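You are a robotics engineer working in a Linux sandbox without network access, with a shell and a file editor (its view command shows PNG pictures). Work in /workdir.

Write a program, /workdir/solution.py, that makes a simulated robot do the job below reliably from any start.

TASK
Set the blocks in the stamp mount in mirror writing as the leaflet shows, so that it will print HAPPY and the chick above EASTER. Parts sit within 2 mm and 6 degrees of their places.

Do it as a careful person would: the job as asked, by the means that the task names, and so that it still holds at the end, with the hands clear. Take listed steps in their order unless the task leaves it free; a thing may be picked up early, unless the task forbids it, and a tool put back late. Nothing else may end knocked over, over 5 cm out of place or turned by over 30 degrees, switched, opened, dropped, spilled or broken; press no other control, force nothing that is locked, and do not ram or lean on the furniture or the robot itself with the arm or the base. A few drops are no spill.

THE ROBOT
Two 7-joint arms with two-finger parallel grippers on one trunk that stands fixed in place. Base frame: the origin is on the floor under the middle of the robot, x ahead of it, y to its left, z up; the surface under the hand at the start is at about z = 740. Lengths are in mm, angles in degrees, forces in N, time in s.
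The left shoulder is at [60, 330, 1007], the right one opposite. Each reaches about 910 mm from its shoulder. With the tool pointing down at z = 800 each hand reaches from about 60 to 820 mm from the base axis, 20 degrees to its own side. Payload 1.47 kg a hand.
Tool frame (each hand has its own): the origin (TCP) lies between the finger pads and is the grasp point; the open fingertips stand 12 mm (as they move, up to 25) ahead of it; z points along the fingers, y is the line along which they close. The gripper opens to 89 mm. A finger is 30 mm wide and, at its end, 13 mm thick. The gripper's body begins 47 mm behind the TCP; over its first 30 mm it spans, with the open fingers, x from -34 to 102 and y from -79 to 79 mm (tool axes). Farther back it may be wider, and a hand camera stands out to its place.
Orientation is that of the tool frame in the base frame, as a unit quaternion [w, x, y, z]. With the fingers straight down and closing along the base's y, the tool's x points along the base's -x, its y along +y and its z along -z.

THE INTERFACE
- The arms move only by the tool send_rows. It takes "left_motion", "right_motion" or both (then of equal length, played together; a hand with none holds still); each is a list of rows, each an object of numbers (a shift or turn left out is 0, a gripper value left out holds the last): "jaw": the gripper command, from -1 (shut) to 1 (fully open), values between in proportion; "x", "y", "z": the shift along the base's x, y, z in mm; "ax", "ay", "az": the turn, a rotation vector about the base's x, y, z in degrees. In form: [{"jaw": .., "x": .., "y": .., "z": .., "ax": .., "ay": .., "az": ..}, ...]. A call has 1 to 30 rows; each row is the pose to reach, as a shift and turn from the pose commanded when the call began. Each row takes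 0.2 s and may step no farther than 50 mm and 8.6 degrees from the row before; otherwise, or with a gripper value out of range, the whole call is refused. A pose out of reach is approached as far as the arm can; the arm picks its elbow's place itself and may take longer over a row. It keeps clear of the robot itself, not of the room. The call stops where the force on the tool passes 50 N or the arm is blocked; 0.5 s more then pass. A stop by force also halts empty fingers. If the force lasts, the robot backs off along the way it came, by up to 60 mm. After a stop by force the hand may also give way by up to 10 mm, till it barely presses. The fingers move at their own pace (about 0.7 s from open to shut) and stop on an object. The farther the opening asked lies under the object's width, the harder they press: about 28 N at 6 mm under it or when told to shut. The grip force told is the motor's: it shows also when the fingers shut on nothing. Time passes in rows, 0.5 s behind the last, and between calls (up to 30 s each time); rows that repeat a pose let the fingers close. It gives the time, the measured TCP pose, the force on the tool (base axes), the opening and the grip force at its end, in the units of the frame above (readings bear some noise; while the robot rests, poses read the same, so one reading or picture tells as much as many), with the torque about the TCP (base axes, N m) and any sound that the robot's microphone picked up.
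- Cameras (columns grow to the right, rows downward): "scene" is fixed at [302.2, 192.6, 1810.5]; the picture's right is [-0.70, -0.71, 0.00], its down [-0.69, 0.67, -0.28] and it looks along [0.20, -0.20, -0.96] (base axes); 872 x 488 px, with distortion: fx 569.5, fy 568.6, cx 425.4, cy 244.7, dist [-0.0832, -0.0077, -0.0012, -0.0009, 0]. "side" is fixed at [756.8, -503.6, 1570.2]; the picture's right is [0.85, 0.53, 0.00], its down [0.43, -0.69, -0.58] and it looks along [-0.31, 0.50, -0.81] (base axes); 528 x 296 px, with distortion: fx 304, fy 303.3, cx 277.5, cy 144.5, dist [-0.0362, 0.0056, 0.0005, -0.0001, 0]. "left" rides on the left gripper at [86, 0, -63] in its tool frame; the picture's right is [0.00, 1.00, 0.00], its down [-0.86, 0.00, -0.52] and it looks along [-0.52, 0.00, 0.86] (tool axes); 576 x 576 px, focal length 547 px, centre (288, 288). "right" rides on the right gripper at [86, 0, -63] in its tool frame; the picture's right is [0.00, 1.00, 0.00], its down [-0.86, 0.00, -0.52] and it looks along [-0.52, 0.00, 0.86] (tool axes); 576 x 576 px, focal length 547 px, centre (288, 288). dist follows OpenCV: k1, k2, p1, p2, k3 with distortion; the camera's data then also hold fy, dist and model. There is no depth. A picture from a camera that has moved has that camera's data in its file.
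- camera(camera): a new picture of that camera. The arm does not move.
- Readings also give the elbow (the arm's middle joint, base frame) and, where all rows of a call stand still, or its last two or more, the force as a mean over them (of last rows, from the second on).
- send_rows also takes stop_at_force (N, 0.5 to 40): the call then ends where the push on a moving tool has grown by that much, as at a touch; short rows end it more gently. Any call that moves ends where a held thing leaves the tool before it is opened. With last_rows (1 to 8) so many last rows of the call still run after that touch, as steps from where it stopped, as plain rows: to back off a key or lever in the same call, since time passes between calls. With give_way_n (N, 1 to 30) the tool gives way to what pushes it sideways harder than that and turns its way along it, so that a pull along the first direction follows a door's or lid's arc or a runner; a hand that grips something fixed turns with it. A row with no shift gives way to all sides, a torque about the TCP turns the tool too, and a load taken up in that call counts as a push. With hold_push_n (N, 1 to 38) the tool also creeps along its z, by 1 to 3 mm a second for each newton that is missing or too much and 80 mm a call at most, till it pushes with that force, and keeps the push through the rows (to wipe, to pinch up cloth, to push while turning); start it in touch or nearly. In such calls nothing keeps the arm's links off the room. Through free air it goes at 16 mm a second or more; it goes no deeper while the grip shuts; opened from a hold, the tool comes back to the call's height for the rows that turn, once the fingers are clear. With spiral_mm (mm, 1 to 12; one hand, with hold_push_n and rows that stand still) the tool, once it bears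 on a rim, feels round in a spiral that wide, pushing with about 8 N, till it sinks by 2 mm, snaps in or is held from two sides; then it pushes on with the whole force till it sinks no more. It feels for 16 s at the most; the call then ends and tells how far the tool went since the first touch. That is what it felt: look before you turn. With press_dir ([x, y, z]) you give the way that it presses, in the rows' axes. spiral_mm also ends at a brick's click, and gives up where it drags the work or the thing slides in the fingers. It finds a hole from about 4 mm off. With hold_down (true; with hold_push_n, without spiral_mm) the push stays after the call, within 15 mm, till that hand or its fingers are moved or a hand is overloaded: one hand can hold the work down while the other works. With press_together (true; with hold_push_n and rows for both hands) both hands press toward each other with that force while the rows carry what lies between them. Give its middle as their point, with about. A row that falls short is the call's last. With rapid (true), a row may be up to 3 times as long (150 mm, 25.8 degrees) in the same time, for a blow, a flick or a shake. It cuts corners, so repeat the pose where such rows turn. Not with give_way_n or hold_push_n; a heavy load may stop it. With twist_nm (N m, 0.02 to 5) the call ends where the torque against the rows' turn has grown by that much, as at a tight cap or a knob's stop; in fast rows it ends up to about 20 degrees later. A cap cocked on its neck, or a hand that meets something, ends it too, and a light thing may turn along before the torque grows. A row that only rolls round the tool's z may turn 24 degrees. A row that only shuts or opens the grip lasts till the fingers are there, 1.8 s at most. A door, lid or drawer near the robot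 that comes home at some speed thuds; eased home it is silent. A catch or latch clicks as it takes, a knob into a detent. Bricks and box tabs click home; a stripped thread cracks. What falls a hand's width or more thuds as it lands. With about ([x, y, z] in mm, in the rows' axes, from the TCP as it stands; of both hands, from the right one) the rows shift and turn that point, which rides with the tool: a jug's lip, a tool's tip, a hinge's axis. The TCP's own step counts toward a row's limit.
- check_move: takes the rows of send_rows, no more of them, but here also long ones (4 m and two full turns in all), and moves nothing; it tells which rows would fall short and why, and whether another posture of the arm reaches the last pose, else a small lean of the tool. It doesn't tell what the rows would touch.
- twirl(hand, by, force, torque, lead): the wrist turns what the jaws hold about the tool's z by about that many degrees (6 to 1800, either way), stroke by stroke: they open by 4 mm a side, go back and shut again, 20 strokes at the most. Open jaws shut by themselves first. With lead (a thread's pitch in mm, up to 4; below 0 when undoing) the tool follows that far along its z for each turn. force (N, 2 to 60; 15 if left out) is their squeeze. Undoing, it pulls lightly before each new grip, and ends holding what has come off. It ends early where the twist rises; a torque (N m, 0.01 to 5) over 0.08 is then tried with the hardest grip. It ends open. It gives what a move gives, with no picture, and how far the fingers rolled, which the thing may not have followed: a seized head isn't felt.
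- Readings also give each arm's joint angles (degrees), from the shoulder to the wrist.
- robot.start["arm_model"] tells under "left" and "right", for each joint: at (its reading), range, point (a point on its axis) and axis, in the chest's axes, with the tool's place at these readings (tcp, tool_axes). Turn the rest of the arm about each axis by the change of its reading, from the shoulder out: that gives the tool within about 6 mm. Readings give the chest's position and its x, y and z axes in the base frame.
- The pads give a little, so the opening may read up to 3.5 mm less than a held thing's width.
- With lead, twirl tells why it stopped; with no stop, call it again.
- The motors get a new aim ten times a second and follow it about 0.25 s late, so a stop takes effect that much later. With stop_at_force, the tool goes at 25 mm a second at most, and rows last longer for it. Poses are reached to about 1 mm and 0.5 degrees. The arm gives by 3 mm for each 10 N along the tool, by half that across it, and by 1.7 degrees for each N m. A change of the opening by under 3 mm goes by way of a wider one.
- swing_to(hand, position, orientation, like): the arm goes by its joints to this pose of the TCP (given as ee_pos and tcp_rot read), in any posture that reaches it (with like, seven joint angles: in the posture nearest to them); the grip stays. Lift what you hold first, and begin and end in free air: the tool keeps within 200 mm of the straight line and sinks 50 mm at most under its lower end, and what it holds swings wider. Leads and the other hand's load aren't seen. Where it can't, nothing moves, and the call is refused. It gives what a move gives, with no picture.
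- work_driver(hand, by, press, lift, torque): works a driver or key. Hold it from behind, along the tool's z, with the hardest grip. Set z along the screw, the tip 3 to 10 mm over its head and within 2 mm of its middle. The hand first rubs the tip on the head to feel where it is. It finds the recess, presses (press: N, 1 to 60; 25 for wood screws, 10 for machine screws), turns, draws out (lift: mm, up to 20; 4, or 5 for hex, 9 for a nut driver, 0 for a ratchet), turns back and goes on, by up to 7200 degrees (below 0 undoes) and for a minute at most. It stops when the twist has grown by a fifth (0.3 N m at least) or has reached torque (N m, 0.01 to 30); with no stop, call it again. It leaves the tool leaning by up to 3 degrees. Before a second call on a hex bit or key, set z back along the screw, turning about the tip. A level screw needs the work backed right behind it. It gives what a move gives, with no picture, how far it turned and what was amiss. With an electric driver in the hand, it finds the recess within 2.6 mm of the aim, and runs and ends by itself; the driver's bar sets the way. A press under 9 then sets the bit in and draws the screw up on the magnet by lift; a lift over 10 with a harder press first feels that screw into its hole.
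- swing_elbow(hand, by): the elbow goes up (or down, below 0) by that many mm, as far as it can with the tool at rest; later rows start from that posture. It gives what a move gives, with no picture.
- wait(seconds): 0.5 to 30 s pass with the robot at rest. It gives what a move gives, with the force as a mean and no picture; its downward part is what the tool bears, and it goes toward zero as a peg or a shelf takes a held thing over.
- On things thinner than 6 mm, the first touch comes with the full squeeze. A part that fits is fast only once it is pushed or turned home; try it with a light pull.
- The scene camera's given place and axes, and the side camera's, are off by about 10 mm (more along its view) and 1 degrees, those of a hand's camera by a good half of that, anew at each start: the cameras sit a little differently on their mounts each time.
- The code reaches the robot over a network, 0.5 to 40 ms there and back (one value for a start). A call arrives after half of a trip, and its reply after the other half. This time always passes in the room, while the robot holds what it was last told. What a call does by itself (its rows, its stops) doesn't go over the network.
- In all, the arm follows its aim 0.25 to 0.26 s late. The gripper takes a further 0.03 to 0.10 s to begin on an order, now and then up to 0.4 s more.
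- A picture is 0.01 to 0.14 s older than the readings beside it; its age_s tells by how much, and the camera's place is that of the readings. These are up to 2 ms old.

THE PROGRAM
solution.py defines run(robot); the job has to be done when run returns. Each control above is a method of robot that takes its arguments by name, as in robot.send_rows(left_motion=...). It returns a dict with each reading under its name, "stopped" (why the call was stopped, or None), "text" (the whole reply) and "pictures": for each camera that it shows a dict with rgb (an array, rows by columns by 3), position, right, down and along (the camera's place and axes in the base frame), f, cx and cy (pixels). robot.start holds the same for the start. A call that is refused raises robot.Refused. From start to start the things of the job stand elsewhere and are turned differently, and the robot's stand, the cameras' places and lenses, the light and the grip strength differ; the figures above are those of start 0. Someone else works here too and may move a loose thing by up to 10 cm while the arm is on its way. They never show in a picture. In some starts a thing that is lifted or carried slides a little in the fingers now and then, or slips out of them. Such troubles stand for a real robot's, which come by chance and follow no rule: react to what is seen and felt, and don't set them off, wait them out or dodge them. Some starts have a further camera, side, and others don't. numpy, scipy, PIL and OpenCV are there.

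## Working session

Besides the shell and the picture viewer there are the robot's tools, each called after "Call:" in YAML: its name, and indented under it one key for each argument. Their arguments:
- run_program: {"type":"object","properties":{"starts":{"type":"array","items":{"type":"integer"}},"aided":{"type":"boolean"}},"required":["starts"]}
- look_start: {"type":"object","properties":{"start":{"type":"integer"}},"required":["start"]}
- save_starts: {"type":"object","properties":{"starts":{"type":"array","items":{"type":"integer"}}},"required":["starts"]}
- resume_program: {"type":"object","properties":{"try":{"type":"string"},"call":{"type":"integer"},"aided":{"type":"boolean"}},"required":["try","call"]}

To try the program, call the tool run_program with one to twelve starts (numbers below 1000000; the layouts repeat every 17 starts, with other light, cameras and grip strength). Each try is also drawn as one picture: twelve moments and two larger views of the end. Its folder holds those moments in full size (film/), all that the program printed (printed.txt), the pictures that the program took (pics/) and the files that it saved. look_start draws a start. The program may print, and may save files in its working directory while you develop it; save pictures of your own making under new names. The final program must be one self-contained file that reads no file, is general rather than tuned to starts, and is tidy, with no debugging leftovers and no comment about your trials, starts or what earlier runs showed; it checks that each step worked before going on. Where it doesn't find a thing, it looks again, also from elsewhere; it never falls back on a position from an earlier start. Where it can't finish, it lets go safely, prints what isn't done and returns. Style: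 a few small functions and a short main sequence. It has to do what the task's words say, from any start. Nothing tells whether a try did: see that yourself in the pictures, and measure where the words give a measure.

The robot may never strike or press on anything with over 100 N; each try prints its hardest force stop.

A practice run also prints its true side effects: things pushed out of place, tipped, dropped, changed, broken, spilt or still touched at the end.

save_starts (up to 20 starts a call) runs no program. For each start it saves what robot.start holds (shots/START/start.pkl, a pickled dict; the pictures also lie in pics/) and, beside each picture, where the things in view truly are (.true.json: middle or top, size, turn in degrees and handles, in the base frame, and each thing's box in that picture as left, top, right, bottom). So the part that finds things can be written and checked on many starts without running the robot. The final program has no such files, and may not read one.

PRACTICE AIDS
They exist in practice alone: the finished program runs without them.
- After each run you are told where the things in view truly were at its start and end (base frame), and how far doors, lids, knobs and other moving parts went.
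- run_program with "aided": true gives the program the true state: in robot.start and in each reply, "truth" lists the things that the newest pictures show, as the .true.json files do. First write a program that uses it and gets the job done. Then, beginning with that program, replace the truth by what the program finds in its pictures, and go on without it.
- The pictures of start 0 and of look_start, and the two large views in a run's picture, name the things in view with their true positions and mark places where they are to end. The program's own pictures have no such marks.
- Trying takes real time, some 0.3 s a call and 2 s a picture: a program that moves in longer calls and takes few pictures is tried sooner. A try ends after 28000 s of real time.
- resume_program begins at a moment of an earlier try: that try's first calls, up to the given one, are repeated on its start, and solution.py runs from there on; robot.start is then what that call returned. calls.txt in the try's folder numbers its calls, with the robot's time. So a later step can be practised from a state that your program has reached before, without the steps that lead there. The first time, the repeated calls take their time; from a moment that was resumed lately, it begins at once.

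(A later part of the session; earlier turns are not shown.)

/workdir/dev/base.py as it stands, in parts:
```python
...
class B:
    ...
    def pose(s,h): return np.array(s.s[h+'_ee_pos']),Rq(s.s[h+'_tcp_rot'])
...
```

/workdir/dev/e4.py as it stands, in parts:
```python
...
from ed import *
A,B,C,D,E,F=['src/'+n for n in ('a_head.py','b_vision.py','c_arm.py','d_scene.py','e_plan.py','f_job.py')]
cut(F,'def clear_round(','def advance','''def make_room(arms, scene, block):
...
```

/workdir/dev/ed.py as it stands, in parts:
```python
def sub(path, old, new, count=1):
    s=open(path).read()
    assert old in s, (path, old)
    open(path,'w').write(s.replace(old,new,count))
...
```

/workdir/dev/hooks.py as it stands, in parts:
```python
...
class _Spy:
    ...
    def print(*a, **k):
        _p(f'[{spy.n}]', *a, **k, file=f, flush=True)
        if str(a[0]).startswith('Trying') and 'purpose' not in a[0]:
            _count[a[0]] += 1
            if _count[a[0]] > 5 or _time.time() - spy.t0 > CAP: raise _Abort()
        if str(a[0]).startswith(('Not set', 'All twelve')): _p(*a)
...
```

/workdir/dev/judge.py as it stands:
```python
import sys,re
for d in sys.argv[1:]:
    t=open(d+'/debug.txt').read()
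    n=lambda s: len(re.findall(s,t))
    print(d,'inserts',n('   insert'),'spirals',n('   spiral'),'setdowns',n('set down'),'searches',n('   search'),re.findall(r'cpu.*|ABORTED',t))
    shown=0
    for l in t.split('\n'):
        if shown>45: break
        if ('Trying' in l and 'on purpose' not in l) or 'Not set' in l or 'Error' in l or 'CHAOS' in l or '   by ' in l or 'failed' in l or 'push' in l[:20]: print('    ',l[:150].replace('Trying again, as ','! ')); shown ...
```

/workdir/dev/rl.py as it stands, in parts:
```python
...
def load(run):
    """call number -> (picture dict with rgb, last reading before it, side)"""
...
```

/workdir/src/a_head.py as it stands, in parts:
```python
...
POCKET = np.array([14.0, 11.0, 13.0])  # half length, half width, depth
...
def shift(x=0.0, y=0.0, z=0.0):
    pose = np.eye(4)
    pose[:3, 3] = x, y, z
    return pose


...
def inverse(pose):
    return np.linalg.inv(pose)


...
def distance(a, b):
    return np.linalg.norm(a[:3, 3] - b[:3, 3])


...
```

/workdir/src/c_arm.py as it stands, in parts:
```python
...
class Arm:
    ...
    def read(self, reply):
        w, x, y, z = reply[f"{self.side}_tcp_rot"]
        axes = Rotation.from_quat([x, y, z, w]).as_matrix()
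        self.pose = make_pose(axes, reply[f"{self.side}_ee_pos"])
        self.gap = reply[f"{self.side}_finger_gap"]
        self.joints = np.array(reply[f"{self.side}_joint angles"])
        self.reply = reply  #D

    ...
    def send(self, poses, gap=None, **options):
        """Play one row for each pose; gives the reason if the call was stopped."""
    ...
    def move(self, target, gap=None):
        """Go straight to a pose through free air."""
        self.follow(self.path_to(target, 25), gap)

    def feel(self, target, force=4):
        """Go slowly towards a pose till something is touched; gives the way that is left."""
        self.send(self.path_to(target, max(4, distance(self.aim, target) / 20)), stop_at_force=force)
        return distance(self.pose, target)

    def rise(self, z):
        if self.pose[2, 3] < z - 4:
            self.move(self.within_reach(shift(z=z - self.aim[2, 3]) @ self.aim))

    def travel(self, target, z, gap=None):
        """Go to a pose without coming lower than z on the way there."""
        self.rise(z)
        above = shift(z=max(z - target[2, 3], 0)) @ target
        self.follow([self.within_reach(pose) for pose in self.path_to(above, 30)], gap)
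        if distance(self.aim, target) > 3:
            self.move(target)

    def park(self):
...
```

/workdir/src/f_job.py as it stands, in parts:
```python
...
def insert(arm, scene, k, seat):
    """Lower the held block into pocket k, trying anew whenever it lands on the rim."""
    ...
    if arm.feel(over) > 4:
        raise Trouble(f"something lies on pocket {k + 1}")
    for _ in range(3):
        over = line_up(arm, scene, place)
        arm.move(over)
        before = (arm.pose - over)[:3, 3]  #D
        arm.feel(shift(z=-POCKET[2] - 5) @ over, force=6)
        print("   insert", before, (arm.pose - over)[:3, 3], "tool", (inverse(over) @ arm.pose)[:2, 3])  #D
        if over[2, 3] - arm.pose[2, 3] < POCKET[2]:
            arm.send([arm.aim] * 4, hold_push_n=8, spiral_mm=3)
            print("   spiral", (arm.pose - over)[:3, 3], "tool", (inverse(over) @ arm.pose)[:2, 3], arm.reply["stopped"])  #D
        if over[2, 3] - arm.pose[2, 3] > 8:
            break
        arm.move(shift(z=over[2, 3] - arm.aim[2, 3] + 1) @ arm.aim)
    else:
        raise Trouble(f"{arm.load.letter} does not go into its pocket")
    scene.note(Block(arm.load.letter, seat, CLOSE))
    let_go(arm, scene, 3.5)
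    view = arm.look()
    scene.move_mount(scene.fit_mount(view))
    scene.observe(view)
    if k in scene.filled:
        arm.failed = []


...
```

View /workdir/runs/012_start2/film.png

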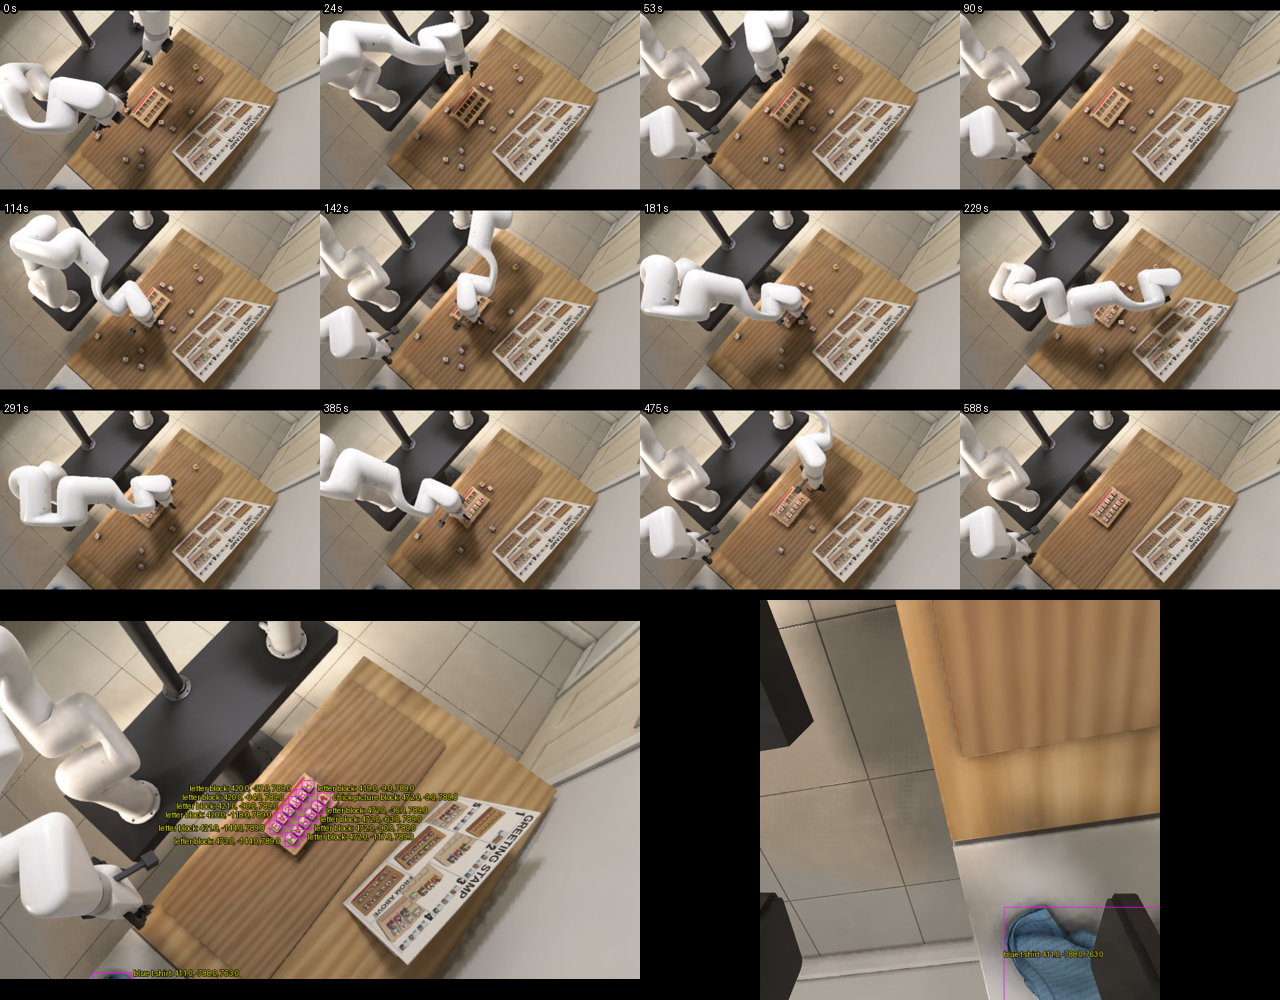

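```bash
cd /workdir && for r in runs/012*; do echo $r; grep -h -E "   insert|   spiral" $r/debug.txt | cut -c1-100 | grep -B1 spiral | grep -v '^--'; done; echo; grep -h "   insert" runs/012*/debug.txt | grep -E -- "-1[0-9]\.[0-9]* *\] tool" | sed 's/.*tool//' | tr '\n' ' '; echo; grep -B6 -A3 "fell short" runs/012_start3/debug.txt | cut -c1-220; grep -B3 -A3 "not between" runs/012_start2/debug.txt runs/012_start7/debug.txt | cut -c1-220
```

```text
runs/012_start2
[223]    insert [-0.41  0.39 -0.26] [ 0.49  0.69 -5.16] tool [-0.6  -0.53]
[224]    spiral [ -2.51   1.09 -17.36] tool [-0.81  2.38] None
[271]    insert [ 0.49 -0.25 -0.34] [ 0.19 -0.05 -3.94] tool [ 0.05 -0.19]
[272]    spiral [ -2.11   1.75 -15.14] tool [-1.75  2.12] stopped in row 4 (left hand): it sank and 
[362]    insert [ 0.27  0.75 -0.31] [ 0.67 -0.05 -3.61] tool [ 0.05 -0.69]
[363]    spiral [ -0.83  -1.35 -16.21] tool [1.33 0.77] None
runs/012_start3
[276]    insert [ 0.05 -0.69 -0.16] [ 0.75 -0.39 -3.76] tool [-0.36  0.78]
[277]    spiral [ -1.75  -4.59 -14.86] tool [-4.61 -1.56] None
[300]    insert [ 0.32 -0.63  0.44] [ 0.22 -0.83 -4.06] tool [-0.83  0.18]
[301]    spiral [ -1.78  -0.73 -15.16] tool [-0.65 -1.85] stopped in row 4 (left hand): it sank and 
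[337]    insert [0.38 1.25 0.72] [-0.02 -0.35 -3.48] tool [0.36 0.01]
[338]    spiral [ -0.92   2.05 -14.88] tool [-2.02  0.86] stopped in row 4 (left hand): it sank and 
runs/012_start6
[215]    insert [ 0.35 -0.22  1.23] [-0.25 -0.52 -3.77] tool [0.54 0.21]
[216]    spiral [ -2.45  -1.52 -15.17] tool [1.61 2.32] stopped in row 4 (left hand): it sank and be
[264]    insert [-0.55 -0.53  0.49] [ 0.75  0.77 -4.51] tool [-0.82 -0.77]
[265]    spiral [  0.05   3.17 -17.31] tool [-3.34 -0.14] stopped in row 4 (left hand): it sank and 
[337]    insert [0.34 0.59 0.67] [ 0.24  0.49 -2.23] tool [-0.49 -0.25]
[338]    spiral [  0.44  -3.01 -15.03] tool [ 2.97 -0.47] stopped in row 4 (right hand): it sank and
[359]    insert [0.63 0.34 0.25] [ 0.13  0.04 -4.15] tool [0.02 0.12]
[360]    spiral [ -0.87  -0.36 -15.25] tool [-0.4  -0.91] stopped in row 4 (right hand): it sank and
runs/012_start7
[109]    insert [ 0.25 -0.33  0.03] [ 0.95  0.27 -3.47] tool [-0.27 -0.95]
[110]    spiral [  0.35   1.07 -14.97] tool [-1.03 -0.36] stopped in row 4 (left hand): it sank and 
[131]    insert [ 0.65  0.33 -0.34] [ 0.15  0.33 -4.04] tool [-0.34 -0.17]
[132]    spiral [ -2.15   2.83 -15.14] tool [-2.88  2.07] stopped in row 4 (left hand): it sank and 
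[216]    insert [ 0.48 -0.86 -0.34] [ 1.28  0.54 -3.54] tool [-0.56 -1.28]
[217]    spiral [ -0.32   1.04 -15.84] tool [-1.11  0.3 ] stopped in row 4 (left hand): it sank and 
[268]    insert [ 0.12 -0.01 -1.42] [ 0.52  0.79 -3.52] tool [-0.78 -0.55]
[269]    spiral [ -0.78   0.29 -15.22] tool [-0.27  0.68] stopped in row 4 (right hand): it sank and
[371]    insert [ 0.43  0.78 -0.19] [ 0.53  0.28 -2.19] tool [-0.28 -0.54]
[372]    spiral [  0.73  -2.22 -15.39] tool [ 2.18 -0.79] stopped in row 4 (left hand): it sank and 
runs/012_start9
[106]    insert [0.35 0.44 0.91] [ 1.75 -0.26 -2.09] tool [ 0.24 -1.76]
[107]    spiral [ -1.05   0.14 -14.89] tool [-0.11  1.  ] stopped in row 4 (left hand): it sank and 
[196]    insert [-0.09  0.03  0.05] [ 0.21 -0.07 -4.15] tool [-0.08  0.21]
[197]    spiral [ -1.39  -2.57 -15.15] tool [-2.6  -1.39] stopped in row 4 (right hand): it sank and
[230]    insert [-0.49 -0.13  0.1 ] [-0.09  0.37 -4.2 ] tool [-0.37  0.06]
[231]    spiral [ -0.29   1.67 -17.2 ] tool [-1.66  0.17] stopped in row 4 (right hand): it sank and
[352]    insert [0.34 0.14 0.78] [ 0.54  0.34 -2.02] tool [-0.33 -0.54]
[353]    spiral [  0.24  -4.06 -14.92] tool [ 4.11 -0.31] stopped in row 4 (right hand): it sank and

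 [-0.06 -0.29]  [-0.1  -0.29]  [ 0.05 -0.6 ]  [-0.45  0.08]  [0.16 0.27]  [-0.38 -0.26]  [-0.48 -0.  ]  [-0.23 -0.28]  [-0.37 -0.1 ]  [ 0.09 -0.74]  [ 0.23 -0.09]  [0.33 0.06]  [0.35 0.27]  [-0.52 -0.18]  [-0.14  0.05]  [-0.79  0.33]  [-0.25 -0.26]  [-0.32  0.25]  [-0.21  0.16]  [0.58 0.11]  [0.08 0.29]  [-0.25 -0.42]  [-0.29 -0.13]  [-0.07 -0.08]  [-0.18 -0.51]  [ 0.06 -0.59]  [-0.08 -0.  ]  [-0.6 -0.1]  [ 0.09 -0.61]  [ 0.41 -0.29]  [-0.49 -0.35]  [-0.11 -0.67]  [-0.86  0.26]  [ 0.4  -0.32]  [-0.11  0.37]  [0.48 0.17]  [-0.87 -0.29]  [-1.06 -0.49]  [-0.19 -0.61]  [ 0.07 -0.39]  [-0.25 -0.23]  [0.22 0.09] 
[271]    mount [ 0.08  0.78 -0.  ] 0.99 [0.   0.   0.06]
[274]    free [-2.97  0.34 29.28] [-0.7  -0.05  0.61] [0.2  0.06 0.18] 0.78
[274]    hold [-2.27  0.42 28.67] slid [0.   0.03 0.  ] [-0.  -0.  -0.3] 0.78 0.86
[274]    mount [ 0.12  0.67 -0.  ] 0.84 [ 0.   -0.    0.07]
[276]    insert [ 0.05 -0.69 -0.16] [ 0.75 -0.39 -3.76] tool [-0.36  0.78]
[277]    spiral [ -1.75  -4.59 -14.86] tool [-4.61 -1.56] None
[279] Trying again, as the right hand did not get to its goal: fell short.
[288] S 8 left [373.6   58.29 788.04] 91 0 cost 1.8 0.9 direct True [-50.2 -46.3  81.2 132.7  50.7  67.4  92. ]
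[291]    grip 27.4 [-0.41 -0.09  1.16]
[295]    free [-6.72 -0.2  29.47] [-0.89 -0.2   0.2 ] [-0.87 -0.38  0.36] 0.77
runs/012_start2/debug.txt-[133]       seated P 0.98 [ 0.22  0.07 -0.01] 0.5 0.98
runs/012_start2/debug.txt-[140] P 3 left [630.78  37.27 762.68] 167 0 cost 1.4 0.4 direct True [ 10.8  42.8  23.4  77.  -17.4  63.7  23.5]
runs/012_start2/debug.txt-[143]    grip 19.4 [-0.3  -0.02 -0.48]
runs/012_start2/debug.txt:[143] Trying again, as P is not between the fingers.
runs/012_start2/debug.txt-[149]    search [630.78  37.27 777.68] 90 []
runs/012_start2/debug.txt-[167] P 3 right [605.69  97.45 762.68] 168 0 cost 1.7 0.4 direct True [  16.2   63.7   50.8   51.   -44.7   80.7 -114.1]
runs/012_start2/debug.txt-[170]    grip 26.7 [-0.12 -0.32 -0.38]
--
runs/012_start7/debug.txt-[137]       seated P 0.98 [-0.29  0.35 -0.01] 0.2 0.97
runs/012_start7/debug.txt-[144] P 3 right [ 465.23 -222.68  763.06] 1 0 cost 1.0 0.4 direct True [-23.4  -0.7  38.1 137.3   0.7  43.2  13.3]
runs/012_start7/debug.txt-[147]    grip 19.1 [ 0.77  0.01 -0.56]
runs/012_start7/debug.txt:[147] Trying again, as P is not between the fingers.
runs/012_start7/debug.txt-[153]    search [ 465.23 -222.68  778.06] 90 []
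runs/012_start7/debug.txt-[164] P 3 left [ 533.38 -209.75  763.06] 0 0 cost 4.0 0.4 direct True [ 35.8  62.1  32.4  45.2 -28.7  78.7  58.6]
runs/012_start7/debug.txt-[167]    grip 26.8 [-2.28  0.83 -1.36]
```

```bash
cd /workdir && python3 - <<'E'
import pickle, numpy as np
L=pickle.load(open('runs/012_start3/log.pkl','rb'))
for n,name,kw,r in L[274:283]:
    print(n,name,{k:(v if not k.endswith('motion') else (len(v),{a:round(b,1) for a,b in v[-1].items()})) for k,v in kw.items()})
    if 'right_ee_pos' in r: print('    ',r['t'],r['right_ee_pos'],r['right_ft_force'],r['right_finger_gap'],r['right_joint angles'],r['stopped'])
print(L[278][3]['text'][:600])
E
```

```text
275 send_rows {'right_motion': (1, {'x': -0.0, 'y': 0.0, 'z': 0.4, 'ax': -0.0, 'ay': 0.0, 'az': -0.3})}
     388.0 [375.5, 63.6, 831.6] [0.3, -0.5, -0.5] 27.3 [-69.6, -36.1, 114.7, 116.7, 41.3, 54.4, -65.6] None
276 send_rows {'right_motion': (5, {'x': -0.0, 'y': 0.2, 'z': -18.0, 'ax': -0.0, 'ay': 0.0, 'az': -0.1}), 'stop_at_force': 6}
     389.2 [376.2, 63.9, 828.0] [0.1, -0.3, 1.4] 27.3 [-70.1, -36.5, 115.2, 116.7, 41.7, 54.1, -65.8] stopped in row 3 (right hand): the force on the tool changed by as much as was asked; the commanded pose now lies on the row's line, as far along as the tool got
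277 send_rows {'right_motion': (4, {'x': 0.0, 'y': 0.0, 'z': 0.0, 'ax': 0.0, 'ay': 0.0, 'az': 0.0}), 'hold_push_n': 8, 'spiral_mm': 3}
     407.0 [373.7, 59.7, 816.9] [0.4, 8.4, 8.1] 26.7 [-69.6, -36.0, 116.0, 119.4, 43.7, 50.6, -69.5] None
278 send_rows {'right_motion': (3, {'x': 0.0, 'y': 0.0, 'z': 0.0, 'ax': 0.0, 'ay': 0.0, 'az': 0.0})}
     409.1 [373.7, 60.0, 817.1] [0.0, 0.3, 0.0] 33.7 [-69.6, -36.0, 116.0, 119.4, 43.7, 50.6, -69.5] None
279 send_rows {'right_motion': (1, {'x': -0.2, 'y': -0.5, 'z': 22.0, 'ax': 0.0, 'ay': 0.0, 'az': 0.0})}
     409.8 [372.3, 51.0, 833.8] [0.5, 0.4, -0.3] 33.7 [-66.9, -34.3, 112.4, 119.9, 40.6, 52.9, -67.2] None
280 send_rows {'right_motion': (3, {'x': 0.0, 'y': 0.0, 'z': 0.0, 'ax': 0.0, 'ay': 0.0, 'az': 0.0})}
     411.0 [372.4, 51.2, 834.0] [0.1, 0.7, 0.5] 37.9 [-66.9, -34.4, 112.4, 119.9, 40.6, 52.9, -67.2] None
281 send_rows {'right_motion': (2, {'x': 0.0, 'y': 0.0, 'z': 26.2, 'ax': 0.0, 'ay': 0.0, 'az': 0.0})}
     411.9 [373.1, 51.7, 860.1] [-0.1, -0.3, 0.5] 37.9 [-64.2, -32.2, 108.6, 118.9, 37.5, 55.6, -65.4] None
282 send_rows {'right_motion': (2, {'x': 0.0, 'y': 0.0, 'z': 39.9, 'ax': 0.0, 'ay': 0.0, 'az': 0.0})}
     412.9 [371.1, 50.6, 899.7] [-0.4, -0.5, 0.7] 37.9 [-59.4, -29.0, 102.5, 117.1, 32.9, 60.0, -62.6] None
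283 send_rows {'right_motion': (18, {'x': -62.1, 'y': -501.1, 'z': 80.1, 'ax': -0.1, 'ay': 0.5, 'az': -49.9})}
     417.8 [309.8, -449.1, 978.6] [0.4, -1.2, 0.2] 37.9 [-49.3, -42.6, 19.4, 148.8, 13.6, 72.6, -79.0] None
t: 409.8
left_ee_pos: [310.1, 450.3, 979.9]
left_tcp_rot: [0.001, 0.766, -0.643, 0.001]
left_ft_force: [-0.6, -0.1, 0.0]
left_torque: [0.0, -0.01, -0.01]
left_finger_gap: 34.0
left_gripper_force: 0.0
left_joint angles: [-20.8, -40.0, -4.0, 148.9, -2.7, 71.0, -103.0]
left_elbow: [-81.4, 281.0, 1265.1]
right_ee_pos: [372.3, 51.0, 833.8]
right_tcp_rot: [0.001, 0.71, 0.705, 0.004]
right_ft_force: [0.5, 0.4, -0.3]
right_torque: [-0.01, 0.0, -0.01]
right_finger_gap: 33.7
right_gripper_force: 0.1
right_joint angles: [-66.9, -34.3, 112.4, 119.9, 40.6, 52.9, -67.2]
right_elbow: [34.0, -143.7, 1239.7]
r
```

```bash
cd /workdir && python3 - <<'E'
import pickle, numpy as np
L=pickle.load(open('runs/012_start3/log.pkl','rb'))
for n,name,kw,r in L[236:277]:
    if 'right_ee_pos' in r and 'right_motion' in kw: print(n,len(kw['right_motion']),r['t'],r['right_ee_pos'],r['right_elbow'],r['right_joint angles'])
import glob
for f in sorted(glob.glob('runs/012*/log.pkl')):
    L=pickle.load(open(f,'rb'))
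    for s in ('left','right'):
        J=np.array([r[s+'_joint angles'] for n,name,kw,r in L if s+'_motion' in kw and kw.get('stop_at_force')==6])
        print(f,s,J[:,2].round() if len(J) else None)
E
```

```text
261 18 369.8 [263.7, -61.1, 861.5] [-140.5, -179.3, 1168.0] [-25.4, -60.0, 72.7, 147.3, 59.6, 73.6, 56.5]
262 1 370.5 [263.5, -60.0, 857.8] [-139.3, -176.8, 1164.7] [-25.9, -60.6, 73.5, 147.3, 60.6, 73.8, 56.2]
265 2 373.6 [263.2, -59.7, 814.2] [-132.7, -166.4, 1163.3] [-28.5, -59.0, 82.3, 149.0, 66.9, 67.7, 54.4]
266 6 375.3 [261.7, -59.9, 791.8] [-132.8, -160.4, 1157.4] [-30.2, -59.5, 87.1, 149.5, 71.1, 65.5, 53.6]
267 3 376.8 [261.6, -59.8, 791.7] [-132.8, -160.4, 1157.4] [-30.2, -59.5, 87.1, 149.5, 71.1, 65.5, 53.6]
268 3 378.1 [262.0, -60.0, 859.6] [-141.3, -177.7, 1166.8] [-25.3, -60.2, 73.1, 147.3, 59.9, 73.7, 57.2]
269 19 382.4 [374.4, 64.6, 858.0] [37.2, -148.7, 1241.4] [-67.0, -33.5, 111.4, 116.0, 37.9, 56.8, -65.1]
272 7 385.8 [375.5, 64.0, 830.3] [37.9, -133.7, 1225.7] [-69.7, -36.2, 114.9, 116.7, 41.4, 54.3, -65.6]
275 1 388.0 [375.5, 63.6, 831.6] [39.2, -133.1, 1231.6] [-69.6, -36.1, 114.7, 116.7, 41.3, 54.4, -65.6]
276 5 389.2 [376.2, 63.9, 828.0] [39.4, -133.2, 1229.4] [-70.1, -36.5, 115.2, 116.7, 41.7, 54.1, -65.8]
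277 4 407.0 [373.7, 59.7, 816.9] [41.1, -135.1, 1229.4] [-69.6, -36.0, 116.0, 119.4, 43.7, 50.6, -69.5]
runs/012_start2/log.pkl left [39. 61. 37. 30.]
runs/012_start2/log.pkl right [110.  36.  18.  43.  30. 107.  43.  42.]
runs/012_start3/log.pkl left [ 39.  54.  75.  96.  33.  48.  91.  48.  42. -79.]
runs/012_start3/log.pkl right [ 26.  52. 115.]
runs/012_start6/log.pkl left [ 61. 110. 130.  37.  54.]
runs/012_start6/log.pkl right [ 37.  33.  41.  48. -51.  28.   9.]
runs/012_start7/log.pkl left [57. 59. 56. 54. 57. 71.]
runs/012_start7/log.pkl right [24. 82. 21. 22. 19. 43.]
runs/012_start9/log.pkl left [13. 11. 62. 42. 46.]
runs/012_start9/log.pkl right [16. 27. 27. -3.  8. 64. -4.]
```

```bash
cd /workdir && cat > dev/e5.py <<'E'
import sys; sys.path.insert(0,'dev')
from ed import *
A,B,C,D,E,F=['src/'+n for n in ('a_head.py','b_vision.py','c_arm.py','d_scene.py','e_plan.py','f_job.py')]
sub(C,'''        if distance(self.aim, target) > 3:
            self.move(target)
''','''        self.raise_elbow()
        if distance(self.aim, target) > 3:
            self.move(target)

    def raise_elbow(self):
        """An elbow that has sunk towards the trunk would have the arm swerve to keep clear of it."""
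        if abs(self.joints[2]) > 55:
            before = (self.joints, self.reply[self.side + "_elbow"], self.reply["t"])  #D
            self.read(self.robot.swing_elbow(hand=self.side, by=200))
            print("   elbow", before, self.joints, self.reply[self.side + "_elbow"], self.reply["t"], (self.pose - self.aim)[:3, 3], self.reply["stopped"])  #D
''')
sub(C,'''    def rise(self, z):''','''    def wiggle(self, radius):
        """Press lightly and go once round a small circle, so that a part on a hole's rim drops in."""
        circle = [shift(radius * np.cos(a), radius * np.sin(a)) @ self.aim for a in np.linspace(0, 7, 16)]
        self.send(circle + [self.aim] * 4, hold_push_n=5)

    def rise(self, z):''')
sub(F,'''        if over[2, 3] - arm.pose[2, 3] < POCKET[2]:
            arm.send([arm.aim] * 4, hold_push_n=8, spiral_mm=3)
''','''        if over[2, 3] - arm.pose[2, 3] < POCKET[2]:
            arm.wiggle(1.4)
            print("   wiggle", (arm.pose - over)[:3, 3], "tool", (inverse(over) @ arm.pose)[:2, 3], arm.reply["stopped"], arm.reply[arm.side + "_ft_force"])  #D
        if 8 < over[2, 3] - arm.pose[2, 3] < POCKET[2] + 1:
            arm.feel(shift(z=over[2, 3] - arm.aim[2, 3] - POCKET[2] - 5) @ arm.aim, force=6)
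            print("   home", (arm.pose - over)[:3, 3])  #D
        if over[2, 3] - arm.pose[2, 3] < POCKET[2]:
            arm.send([arm.aim] * 4, hold_push_n=8, spiral_mm=3)
''')
sub('dev/judge.py',"'spirals'","'wiggles',n('   wiggle'),'elbows',n('   elbow'),'spirals'")
E
python3 dev/e5.py && sh mk.sh
```

```text
(no output)
```

Call:
run_program:
  starts: [8,10,11,12]

```text
start 8: the program ran to its end; ended at 557 s after 369 calls; force stops 0; side effects: none; picture: runs/013_start8/film.png
truly, at the start (base frame, mm): letter block middle [437.0, -292.0, 764.0], turned 86.0 degrees; letter block middle [582.0, 325.0, 764.0], turned -98.0 degrees; letter block middle [381.0, -255.0, 764.0], turned -36.0 degrees; letter block middle [464.0, 374.0, 764.0], turned 136.0 degrees; letter block middle [497.0, -172.0, 764.0], turned -37.0 degrees; chick picture block middle [693.0, 73.0, 764.0], turned -60.0 degrees; letter block middle [532.0, -301.0, 764.0], turned -144.0 degrees; letter block middle [382.0, 169.0, 764.0], turned -165.0 degrees; letter block middle [386.0, -88.0, 764.0], turned -178.0 degrees; letter block middle [470.0, 176.0, 764.0], turned -170.0 degrees; letter block middle [481.0, -109.0, 764.0], turned -164.0 degrees; letter block middle [560.0, -143.0, 764.0], turned -59.0 degrees; stamp mount middle [500.0, 25.0, 767.0], turned -90.0 degrees; stamp parts board middle [530.0, 25.0, 748.0], turned -90.0 degrees
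truly, at the end (base frame, mm): letter block middle [526.0, -42.0, 789.0], turned -90.0 degrees; letter block middle [527.0, -15.0, 789.0], turned -90.0 degrees; letter block middle [527.0, 39.0, 789.0], turned -90.0 degrees; letter block middle [527.0, 11.0, 789.0], turned -90.0 degrees; letter block middle [527.0, 66.0, 789.0], turned -90.0 degrees; chick picture block middle [528.0, 92.0, 789.0], turned -91.0 degrees; letter block middle [475.0, -42.0, 789.0], turned -90.0 degrees; letter block middle [475.0, -16.0, 789.0], turned -90.0 degrees; letter block middle [475.0, 12.0, 789.0], turned -90.0 degrees; letter block middle [475.0, 39.0, 789.0], turned -91.0 degrees; letter block middle [475.0, 66.0, 789.0], turned -90.0 degrees; letter block middle [476.0, 93.0, 789.0], turned -90.0 degrees; blue t-shirt middle [461.0, -688.0, 763.0]
All twelve blocks are set.

start 10: the program ran to its end; ended at 531 s after 362 calls; force stops 0; side effects: none; picture: runs/013_start10/film.png
truly, at the start (base frame, mm): letter block middle [368.0, 19.0, 764.0], turned 16.0 degrees; letter block middle [392.0, 103.0, 764.0], turned -130.0 degrees; letter block middle [591.0, -331.0, 764.0], turned -1.0 degrees; letter block middle [626.0, 41.0, 764.0], turned -120.0 degrees; letter block middle [383.0, -311.0, 764.0], turned -156.0 degrees; chick picture block middle [393.0, -51.0, 764.0], turned 11.0 degrees; letter block middle [516.0, -424.0, 764.0], turned 141.0 degrees; letter block middle [427.0, 228.0, 764.0], turned 162.0 degrees; letter block middle [688.0, -307.0, 764.0], turned -29.0 degrees; letter block middle [367.0, 247.0, 764.0], turned -40.0 degrees; letter block middle [531.0, -205.0, 764.0], turned -63.0 degrees; letter block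 middle [507.0, 259.0, 764.0], turned -57.0 degrees; stamp mount middle [500.0, -75.0, 767.0], turned -90.0 degrees; stamp parts board middle [530.0, -75.0, 748.0], turned -90.0 degrees; stamp leaflet middle [869.0, -7.0, 873.0], turned -93.0 degrees
truly, at the end (base frame, mm): letter block middle [528.0, -143.0, 789.0], turned -91.0 degrees; letter block middle [476.0, -116.0, 789.0], turned -90.0 degrees; letter block middle [527.0, -89.0, 789.0], turned -90.0 degrees; letter block middle [528.0, -61.0, 789.0], turned -90.0 degrees; letter block middle [528.0, -35.0, 789.0], turned -90.0 degrees; chick picture block middle [528.0, -8.0, 789.0], turned -90.0 degrees; letter block middle [476.0, -142.0, 789.0], turned -90.0 degrees; letter block middle [528.0, -116.0, 789.0], turned -90.0 degrees; letter block middle [476.0, -88.0, 789.0], turned 90.0 degrees; letter block middle [475.0, -61.0, 789.0], turned -90.0 degrees; letter block middle [475.0, -35.0, 789.0], turned -90.0 degrees; letter block middle [475.0, -7.0, 789.0], turned -90.0 degrees; blue t-shirt middle [461.0, -788.0, 763.0]
All twelve blocks are set.

start 11: the program ran to its end; ended at 591 s after 370 calls; force stops 0; side effects: none; picture: runs/013_start11/film.png
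truly, at the start (base frame, mm): letter block middle [721.0, -300.0, 764.0], turned -11.0 degrees; letter block middle [428.0, 283.0, 764.0], turned 102.0 degrees; letter block middle [432.0, 1.0, 764.0], turned -54.0 degrees; letter block middle [621.0, 287.0, 764.0], turned 151.0 degrees; letter block middle [463.0, -127.0, 764.0], turned 169.0 degrees; chick picture block middle [705.0, 303.0, 764.0], turned 37.0 degrees; letter block middle [601.0, -297.0, 764.0], turned -4.0 degrees; letter block middle [603.0, 142.0, 764.0], turned 160.0 degrees; letter block middle [572.0, -232.0, 764.0], turned -99.0 degrees; letter block middle [494.0, 152.0, 764.0], turned 84.0 degrees; letter block middle [433.0, -285.0, 764.0], turned -27.0 degrees; letter block middle [418.0, 104.0, 764.0], turned 113.0 degrees; stamp mount middle [550.0, -25.0, 767.0], turned -90.0 degrees; stamp parts board middle [580.0, -25.0, 748.0], turned -90.0 degrees
truly, at the end (base frame, mm): letter block middle [578.0, -93.0, 789.0], turned -90.0 degrees; letter block middle [577.0, -66.0, 789.0], turned -90.0 degrees; letter block middle [578.0, -12.0, 789.0], turned -90.0 degrees; letter block middle [578.0, -39.0, 789.0], turned -90.0 degrees; letter block middle [578.0, 15.0, 789.0], turned -90.0 degrees; chick picture block middle [578.0, 42.0, 789.0], turned -90.0 degrees; letter block middle [526.0, -93.0, 789.0], turned -90.0 degrees; letter block middle [525.0, -66.0, 789.0], turned -90.0 degrees; letter block middle [526.0, -39.0, 789.0], turned 90.0 degrees; letter block middle [525.0, -12.0, 789.0], turned -90.0 degrees; letter block middle [526.0, 15.0, 789.0], turned -90.0 degrees; letter block middle [526.0, 42.0, 789.0], turned -90.0 degrees; blue t-shirt middle [511.0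, -738.0, 763.0]
All twelve blocks are set.

start 12: the program ran to its end; ended at 691 s after 422 calls; force stops 0; side effects: none; picture: runs/013_start12/film.png
truly, at the start (base frame, mm): letter block middle [598.0, 100.0, 764.0], turned -121.0 degrees; letter block middle [660.0, 281.0, 764.0], turned 145.0 degrees; letter block middle [716.0, -113.0, 764.0], turned -60.0 degrees; letter block middle [554.0, 280.0, 764.0], turned -179.0 degrees; letter block middle [704.0, -338.0, 764.0], turned 42.0 degrees; chick picture block middle [609.0, 212.0, 764.0], turned -19.0 degrees; letter block middle [522.0, -284.0, 764.0], turned 118.0 degrees; letter block middle [532.0, -151.0, 764.0], turned 71.0 degrees; letter block middle [661.0, -141.0, 764.0], turned -45.0 degrees; letter block middle [465.0, 162.0, 764.0], turned -71.0 degrees; letter block middle [656.0, -219.0, 764.0], turned 7.0 degrees; letter block middle [691.0, -3.0, 764.0], turned -114.0 degrees; stamp mount middle [550.0, -25.0, 767.0], turned -90.0 degrees; stamp parts board middle [580.0, -25.0, 748.0], turned -90.0 degrees
truly, at the end (base frame, mm): letter block middle [576.0, -92.0, 789.0], turned -90.0 degrees; letter block middle [576.0, -65.0, 789.0], turned -90.0 degrees; letter block middle [576.0, -11.0, 789.0], turned -90.0 degrees; letter block middle [576.0, -38.0, 789.0], turned -90.0 degrees; letter block middle [576.0, 16.0, 789.0], turned -90.0 degrees; chick picture block middle [576.0, 42.0, 789.0], turned -90.0 degrees; letter block middle [524.0, -92.0, 789.0], turned -90.0 degrees; letter block middle [524.0, -65.0, 789.0], turned -90.0 degrees; letter block middle [524.0, -38.0, 789.0], turned 90.0 degrees; letter block middle [524.0, -11.0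, 789.0], turned -90.0 degrees; letter block middle [523.0, 16.0, 789.0], turned -89.0 degrees; letter block middle [524.0, 43.0, 789.0], turned -90.0 degrees; blue t-shirt middle [510.0, -738.0, 763.0]
All twelve blocks are set.
```

```bash
cd /workdir; python3 dev/judge.py runs/013*; for r in runs/013*; do echo $r; grep -h -E "   insert|   spiral|   wiggle|   home" $r/debug.txt | cut -c1-120 | grep -B1 -A1 -E "wiggle|spiral" | grep -v '^--'; done; grep -h "   elbow" runs/013*/debug.txt | sed 's/array//g' | cut -c1-260 | head -20
```

```text
runs/013_start10 inserts 12 wiggles 3 elbows 0 spirals 1 setdowns 0 searches 0 ['cpu 44 real 567']
runs/013_start11 inserts 13 wiggles 5 elbows 3 spirals 2 setdowns 0 searches 0 ['cpu 42 real 616']
runs/013_start12 inserts 14 wiggles 7 elbows 0 spirals 4 setdowns 0 searches 1 ['cpu 56 real 723']
     [280] ! T is not between the fingers.
     [374] ! there is no steady view of R.
runs/013_start8 inserts 12 wiggles 4 elbows 7 spirals 2 setdowns 0 searches 0 ['cpu 44 real 588']
     [270] ! S is not where it was.
runs/013_start10
[271]    insert [ 0.72  0.42 -0.3 ] [ 0.42  0.42 -3.8 ] tool [0.43 0.44]
[272]    wiggle [  0.42   0.12 -15.5 ] tool [0.16 0.47] None [-1.8, -3.3, 5.8]
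[295]    insert [-1.06  0.   -0.19] [ -0.06   0.3  -14.89] tool [-0.32 -0.02]
[318]    insert [-0.05 -1.27  0.23] [ 1.25 -0.87 -2.47] tool [ 0.87 -1.25]
[319]    wiggle [  0.35   0.63 -15.47] tool [-0.67 -0.4 ] None [-2.0, 0.6, 5.1]
[343]    insert [ 0.06 -0.17  0.46] [ 0.06 -0.17 -2.34] tool [ 0.17 -0.06]
[344]    wiggle [ 0.46 -1.07 -2.24] tool [ 1.07 -0.47] None [-0.6, -1.0, 4.4]
[345]    spiral [  0.26   3.83 -15.34] tool [-3.83 -0.25] stopped in row 4 (left hand): it sank and bears again, or is h
runs/013_start11
[173]    insert [ 0.16 -0.01 -0.47] [ 0.16 -0.51 -3.97] tool [-0.5   0.18]
[174]    wiggle [ -0.04  -0.31 -15.07] tool [-0.27  0.05] None [-0.6, -1.7, 5.7]
[198]    insert [0.58 0.12 0.55] [ 0.68  0.32 -3.85] tool [-0.33 -0.69]
[199]    wiggle [  0.68   0.32 -14.95] tool [-0.36 -0.75] None [-0.2, -0.7, 4.8]
[223]    insert [-0.02  0.39 -0.35] [  0.28   0.69 -14.95] tool [-0.73 -0.37]
[270]    insert [-0.73  0.1   0.19] [-0.13 -0.   -2.61] tool [-0.01  0.11]
[271]    wiggle [ 1.37  1.   -2.51] tool [-1.   -1.39] None [0.6, -0.5, 5.5]
[272]    spiral [ 1.07  0.9  -4.41] tool [-0.91 -1.1 ] stopped in row 4 (right hand): it sank and bears again, or is hel
[277]    insert [ 0.72  0.36 -0.49] [ 0.52 -0.54 -4.09] tool [ 0.96 -0.53]
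[278]    wiggle [  0.72  -0.34 -15.19] tool [ 1.92 -0.78] None [-1.1, -5.7, 5.8]
[305]    insert [ 0.25  0.07 -0.  ] [  0.45   0.37 -14.9 ] tool [-0.38 -0.46]
[329]    insert [-0.69 -0.08  0.13] [-0.39  0.32 -1.97] tool [-0.33  0.37]
[330]    wiggle [ 1.61  0.92 -2.07] tool [-0.92 -1.63] None [0.0, 1.0, 4.2]
[331]    spiral [  2.11   3.92 -15.17] tool [-3.98 -2.26] stopped in row 4 (right hand): it sank and bears again, or is 
[354]    insert [-0.68 -0.19 -0.37] [  0.02   0.01 -15.17] tool [0.05 0.14]
runs/013_start12
[86]    insert [-0.23 -0.57  0.64] [ 0.27  0.03 -4.26] tool [-0.05 -0.29]
[87]    wiggle [  0.57   0.03 -15.16] tool [-0.11 -0.62] None [-1.4, 1.9, 4.6]
[107]    insert [-0.44  0.18 -0.3 ] [  0.16  -0.22 -14.9 ] tool [-0.22  0.16]
[172]    insert [ 0.66 -0.53  0.23] [ 0.46 -0.33 -4.37] tool [ 0.22 -0.45]
[173]    wiggle [ 0.46  0.77 -4.47] tool [-0.88 -0.45] None [-2.0, -1.0, 4.5]
[174]    spiral [ -1.24   3.07 -16.97] tool [-3.47  1.28] stopped in row 4 (right hand): it sank and bears again, or is 
[197]    insert [ 0.07  0.41 -0.04] [ -0.13   0.01 -15.04] tool [0.04 0.09]
[222]    insert [0.05 0.23 0.13] [ 0.15  0.13 -3.67] tool [-0.13 -0.16]
[223]    wiggle [  0.35   0.23 -15.07] tool [-0.21 -0.38] None [-0.3, -0.9, 5.6]
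[243]    insert [-0.13  0.04 -0.1 ] [ 0.87 -0.16 -5.1 ] tool [ 0.07 -0.86]
[244]    wiggle [ 1.17  1.04 -5.  ] tool [-1.13 -1.17] None [-0.9, -0.2, 4.8]
[245]    spiral [ -1.03   3.84 -17.8 ] tool [-4.2   1.04] stopped in row 4 (right hand): it sank and bears again, or is 
[265]    insert [1.01 0.42 0.16] [  0.01   0.22 -15.04] tool [0.23 0.02]
[325]    insert [ 0.42  0.4  -0.52] [ 0.52  0.3  -2.22] tool [-0.29 -0.52]
[326]    wiggle [ 0.82  1.5  -2.42] tool [-1.49 -0.83] None [1.4, -0.3, 5.4]
[327]    spiral [ 3.92 -3.1  -2.42] tool [ 3.11 -3.92] None
[332]    insert [-1.29 -0.36 -3.  ] [-0.69 -0.46 -8.2 ] tool [0.47 0.67]
[333]    wiggle [ -0.89  -0.46 -15.4 ] tool [0.48 0.86] None [0.7, 3.5, 4.3]
[399]    insert [ 0.03 -0.18 -0.75] [ 0.43 -0.48 -5.55] tool [ 0.22 -0.41]
[400]    wiggle [ 0.83 -0.78 -5.55] tool [ 0.52 -0.81] None [-0.9, 0.5, 4.9]
[401]    spiral [-2.87 -0.08 -5.45] tool [-0.15  2.89] stopped in row 4 (left hand): it sank and bears again, or is held
[406]    insert [0.55 0.54 0.56] [ -0.05  -0.96 -15.64] tool [0.99 0.16]
runs/013_start8
[108]    insert [ 0.55 -0.27  0.4 ] [ 0.55 -0.27 -3.8 ] tool [ 0.24 -0.54]
[109]    wiggle [ 1.15 -0.87 -4.  ] tool [ 0.83 -1.14] None [-0.8, 0.5, 3.5]
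[110]    spiral [  0.55   1.83 -16.6 ] tool [-1.97 -0.52] stopped in row 4 (left hand): it sank and bears again, or is h
[132]    insert [ 0.01 -0.33 -0.75] [  0.21   0.27 -14.95] tool [-0.27 -0.18]
[230]    insert [-0.13  2.02 -0.63] [-0.03  2.22 -2.03] tool [ 2.22 -0.01]
[231]    wiggle [ 1.67  3.12 -2.13] tool [3.1 1.7] None [-0.8, -0.3, 5.6]
[232]    spiral [ -1.33   0.22 -15.03] tool [ 0.22 -1.37] stopped in row 4 (right hand): it sank and bears again, or is 
[256]    insert [ 0.18 -1.03 -0.04] [ 0.28 -0.73 -4.14] tool [-0.74  0.29]
[257]    wiggle [  0.38  -0.63 -15.34] tool [-0.64  0.41] None [-1.9, 1.9, 6.8]
[287]    insert [ 0.27 -0.41  0.45] [ -0.13  -0.61 -14.95] tool [-0.67 -0.19]
[334]    insert [0.61 0.75 0.04] [ 0.51  0.05 -3.76] tool [0.03 0.53]
[335]    wiggle [  0.41  -0.05 -15.16] tool [-0.1   0.49] None [-3.3, -3.3, 5.5]
[356]    insert [-0.42  0.03  0.33] [  0.48   0.43 -15.07] tool [0.4  0.52]
[94]    elbow (([-57.4, -20.3,  65.1, 144.9,  25.5,  47. ,  90.3]), [56.2, 237.2, 1289.4], 137.8) [-21.  -10.3  28.8 146.    7.2  43.3 104.1] [63.8, 305.2, 1307.1] 139.2 [-0.1   0.22 -0.08] None
[288]    elbow (([-33.4,  15.1,  57.8, 125.4, -17.2,  47.9, 118.8]), [170.2, 352.0, 1283.7], 450.0) [-15.   10.3  38.3 125.8  -8.7  46.5 112.4] [158.5, 323.6, 1288.4] 451.1 [-0.09  0.82  0.52] None
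[298]    elbow (([ -9.9,  42.2,  58.4,  97.5, -39.8,  63.4, -28.9]), [280.9, 324.5, 1205.1], 464.7) [ 12.6  29.4  27.7  99.3 -15.9  55.3 -43.2] [234.2, 265.0, 1239.8] 466.0 [-0.2  -0.32 -0.47] None
[149]    elbow (([-99.5, -44.1, 124.7,  92.4,  39.1,  64.7, 105.3]), [140.1, -115.5, 1198.3], 219.3) [-128.3  -30.9  164.3   94.     9.3   56.5  122.9] [192.9, -187.6, 1230.7] 220.7 [0.2 0.6 1.2] None
[165]    elbow (([-149.3,   56.7,  138.5,  145.8,  -33.5,   84.1,  149.5]), [-115.6, -470.4, 1201.5], 239.1) [-173.8   44.4  154.5  147.6  -18.1   74.8  133.1] [-106.4, -371.5, 1247.7] 240.2 [ 0.28 -0.46  1.78] None
[242]    elbow (([-31.8, -19.2,  58.5, 147. ,  23. ,  45.7,  24.5]), [24.0, 255.9, 1292.1], 364.0) [-23.6 -16.   50.4 147.6  17.8  44.2  28.3] [31.3, 274.0, 1297.0] 365.0 [ 0.37 -0.24 -2.08] None
[267]    elbow (([-34.8, -10.5,  71.6, 139.3,  14.2,  44.9,  24.5]), [57.0, -267.9, 1298.0], 405.1) [-34.5 -10.7  71.2 139.5  14.5  44.9  24.2] [52.3, -265.9, 1297.0] 405.9 [-0.94  0.73  1.28] None
[272]    elbow (([-26.2,  16.2,  67.7, 127.8, -20.1,  47.9,  59.2]), [170.7, -330.9, 1281.1], 409.7) [-18.1  12.1  59.  128.2 -14.1  46.6  54.8] [159.6, -314.5, 1287.6] 410.6 [ 1.78 -0.84 -0.18] None
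[280]    elbow (([-14.2,  37.4,  63.1, 107.3, -38.4,  59.9, -24.5]), [263.2, -333.4, 1224.4], 421.7) [ 12.   22.6  30.2 109.4 -13.9  51.6 -40.2] [208.0, -270.7, 1258.8] 423.0 [ 0.41 -0.78  0.47] None
[342]    elbow (([-28.3,  31.3,  55.8, 109.2, -31. ,  56.1, -78.9]), [236.9, -377.3, 1242.4], 513.4) [ 14.1  19.3   7.3 110.4  -2.9  50.4 -97.9] [204.6, -288.1, 1263.8] 514.9 [1.02 0.87 1.08] None
```

```bash
cd /workdir && python3 - <<'E'
import pickle, numpy as np, glob
L=pickle.load(open('runs/013_start8/log.pkl','rb'))
for n,name,kw,r in L[220:232]:
    if 'right_ee_pos' in r and 'right_motion' in kw: print(n,len(kw['right_motion']),r['t'],r['right_ee_pos'],r['right_elbow'],r['right_joint angles'],{a:round(b,1) for a,b in kw['right_motion'][-1].items()})
L=pickle.load(open('runs/013_start12/log.pkl','rb'))
for n,name,kw,r in L[338:378]:
    for s in ('left','right'):
        if s+'_motion' in kw: print(n,s,len(kw[s+'_motion']),r['t'],r[s+'_ee_pos'],r[s+'_joint angles'])
E
awk -F'[][]' '$2>=336 && $2<=392' runs/013_start12/debug.txt | cut -c1-200
```

```text
221 3 328.1 [531.6, -301.9, 859.5] [159.2, -337.1, 1288.3] [-13.6, 9.1, 17.5, 125.4, -4.0, 45.9, -29.7] {'x': 0.0, 'y': 0.0, 'z': 69.0, 'ax': 0.0, 'ay': 0.0, 'az': 0.0}
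222 9 330.4 [474.4, -46.8, 860.8] [183.5, -296.5, 1276.3] [1.0, 16.5, 35.2, 118.2, -12.8, 49.0, -46.5] {'x': -56.8, 'y': 258.4, 'z': 0.1, 'ax': 0.0, 'ay': 0.0, 'az': 53.9}
223 1 331.3 [474.8, -41.6, 858.9] [185.4, -296.3, 1273.0] [1.3, 17.0, 35.2, 118.0, -12.7, 48.3, -45.9] {'x': 0.6, 'y': 3.9, 'z': -1.1, 'ax': 0.3, 'ay': -0.1, 'az': -0.2}
226 8 334.8 [476.5, -39.1, 830.5] [203.2, -294.1, 1264.8] [2.9, 20.8, 33.6, 118.4, -16.0, 44.9, -44.1] {'x': 0.8, 'y': -0.1, 'z': -28.8, 'ax': -0.1, 'ay': 0.0, 'az': 0.5}
229 1 337.0 [475.6, -40.6, 830.1] [203.3, -294.1, 1267.3] [2.7, 20.6, 33.7, 118.8, -15.8, 44.7, -44.3] {'x': -0.3, 'y': -1.1, 'z': 0.1, 'ax': -0.1, 'ay': 0.0, 'az': 0.3}
230 5 337.9 [475.7, -40.4, 828.7] [207.4, -293.6, 1263.9] [2.8, 20.8, 33.6, 118.8, -16.0, 44.5, -44.1] {'x': 0.0, 'y': -0.6, 'z': -17.8, 'ax': -0.1, 'ay': -0.0, 'az': 0.1}
231 20 342.5 [477.4, -39.5, 828.6] [204.5, -291.8, 1264.6] [3.1, 21.2, 33.4, 118.2, -16.4, 44.9, -44.2] {'x': 0.0, 'y': 0.0, 'z': 0.0, 'ax': 0.0, 'ay': 0.0, 'az': 0.0}
232 4 349.1 [474.4, -42.4, 815.7] [209.1, -290.9, 1260.4] [3.9, 22.0, 32.4, 119.4, -17.9, 43.2, -43.0] {'x': 0.0, 'y': 0.0, 'z': 0.0, 'ax': 0.0, 'ay': 0.0, 'az': 0.0}
339 right 21 527.7 [684.6, -5.4, 861.6] [17.2, 60.4, 25.1, 45.3, -22.1, 77.7, -31.4]
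340 right 1 528.5 [684.2, -3.7, 857.7] [17.3, 60.5, 24.9, 45.7, -22.1, 77.2, -31.1]
343 right 2 531.1 [676.1, -8.3, 900.5] [16.8, 56.1, 25.4, 46.6, -21.2, 80.6, -31.2]
344 right 20 535.6 [309.8, -450.8, 979.7] [-29.6, -39.9, 3.2, 148.9, 2.1, 71.0, -33.3]
346 left 20 543.0 [683.9, 5.4, 861.0] [19.9, 59.2, 18.0, 45.8, -15.6, 76.8, -80.8]
347 left 1 544.5 [684.7, 4.7, 857.5] [19.9, 59.7, 17.9, 45.6, -15.7, 76.5, -80.8]
350 left 2 547.0 [676.7, 8.7, 900.2] [19.6, 55.5, 18.4, 46.1, -15.1, 80.2, -80.9]
351 left 20 551.5 [310.3, 449.5, 980.6] [-20.6, -40.3, -3.9, 149.1, -2.9, 70.9, -77.4]
353 right 20 557.3 [684.7, -5.4, 859.9] [19.7, 60.0, 18.7, 44.7, -16.3, 77.3, -33.2]
356 right 2 559.9 [675.7, -8.7, 898.7] [19.2, 55.4, 19.1, 46.7, -15.6, 80.0, -33.1]
357 right 20 564.4 [309.6, -450.7, 979.3] [-22.0, -40.2, -3.3, 149.2, -2.0, 70.8, -31.7]
359 left 20 571.1 [685.3, 4.4, 860.2] [19.8, 59.4, 18.5, 45.8, -16.5, 76.4, -80.4]
362 left 2 573.5 [677.7, 8.2, 900.3] [19.3, 55.3, 19.1, 46.7, -15.8, 79.5, -80.5]
363 left 20 578.1 [310.0, 449.7, 979.2] [-21.2, -40.0, -3.7, 149.1, -2.4, 70.9, -78.0]
365 right 20 584.6 [685.6, -4.5, 860.8] [19.5, 60.8, 20.3, 43.4, -18.1, 78.2, -32.6]
366 right 1 586.0 [684.6, -4.0, 857.2] [19.4, 60.6, 20.3, 44.4, -18.1, 77.4, -32.4]
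369 right 2 588.5 [675.7, -8.0, 899.9] [18.8, 55.8, 20.8, 46.1, -17.3, 80.6, -32.3]
370 right 20 593.1 [309.4, -450.3, 980.1] [-22.8, -40.2, -2.6, 149.2, -1.6, 70.8, -30.9]
372 left 20 599.8 [684.0, 5.3, 858.5] [19.5, 59.4, 18.5, 46.2, -16.0, 76.4, -80.5]
375 left 2 602.6 [675.6, 8.5, 899.5] [19.0, 54.8, 19.1, 47.7, -15.4, 79.3, -80.4]
376 left 20 607.1 [309.3, 450.9, 979.8] [-21.4, -40.1, -3.9, 149.0, -2.3, 70.9, -78.4]
378 right 20 613.0 [684.1, -4.3, 858.9] [19.0, 59.9, 20.4, 45.3, -17.9, 77.0, -32.9]
[338]    mount [-0.23 -0.5  -0.  ] 0.87 [ 0.   -0.    0.19]
[338]       seated E 0.94 [-0.55  0.05 -0.04] 0.3 0.95
[374] Trying again, as there is no steady view of R.
[387] R 11 left [690.91  -2.51 763.22] -114 0 cost 3.3 0.4 direct True [ 20.   60.   18.3  45.1 -16.5  76.7 -80.7]
[390]    grip 27.0 [-0.31 -0.64 -0.02]
```

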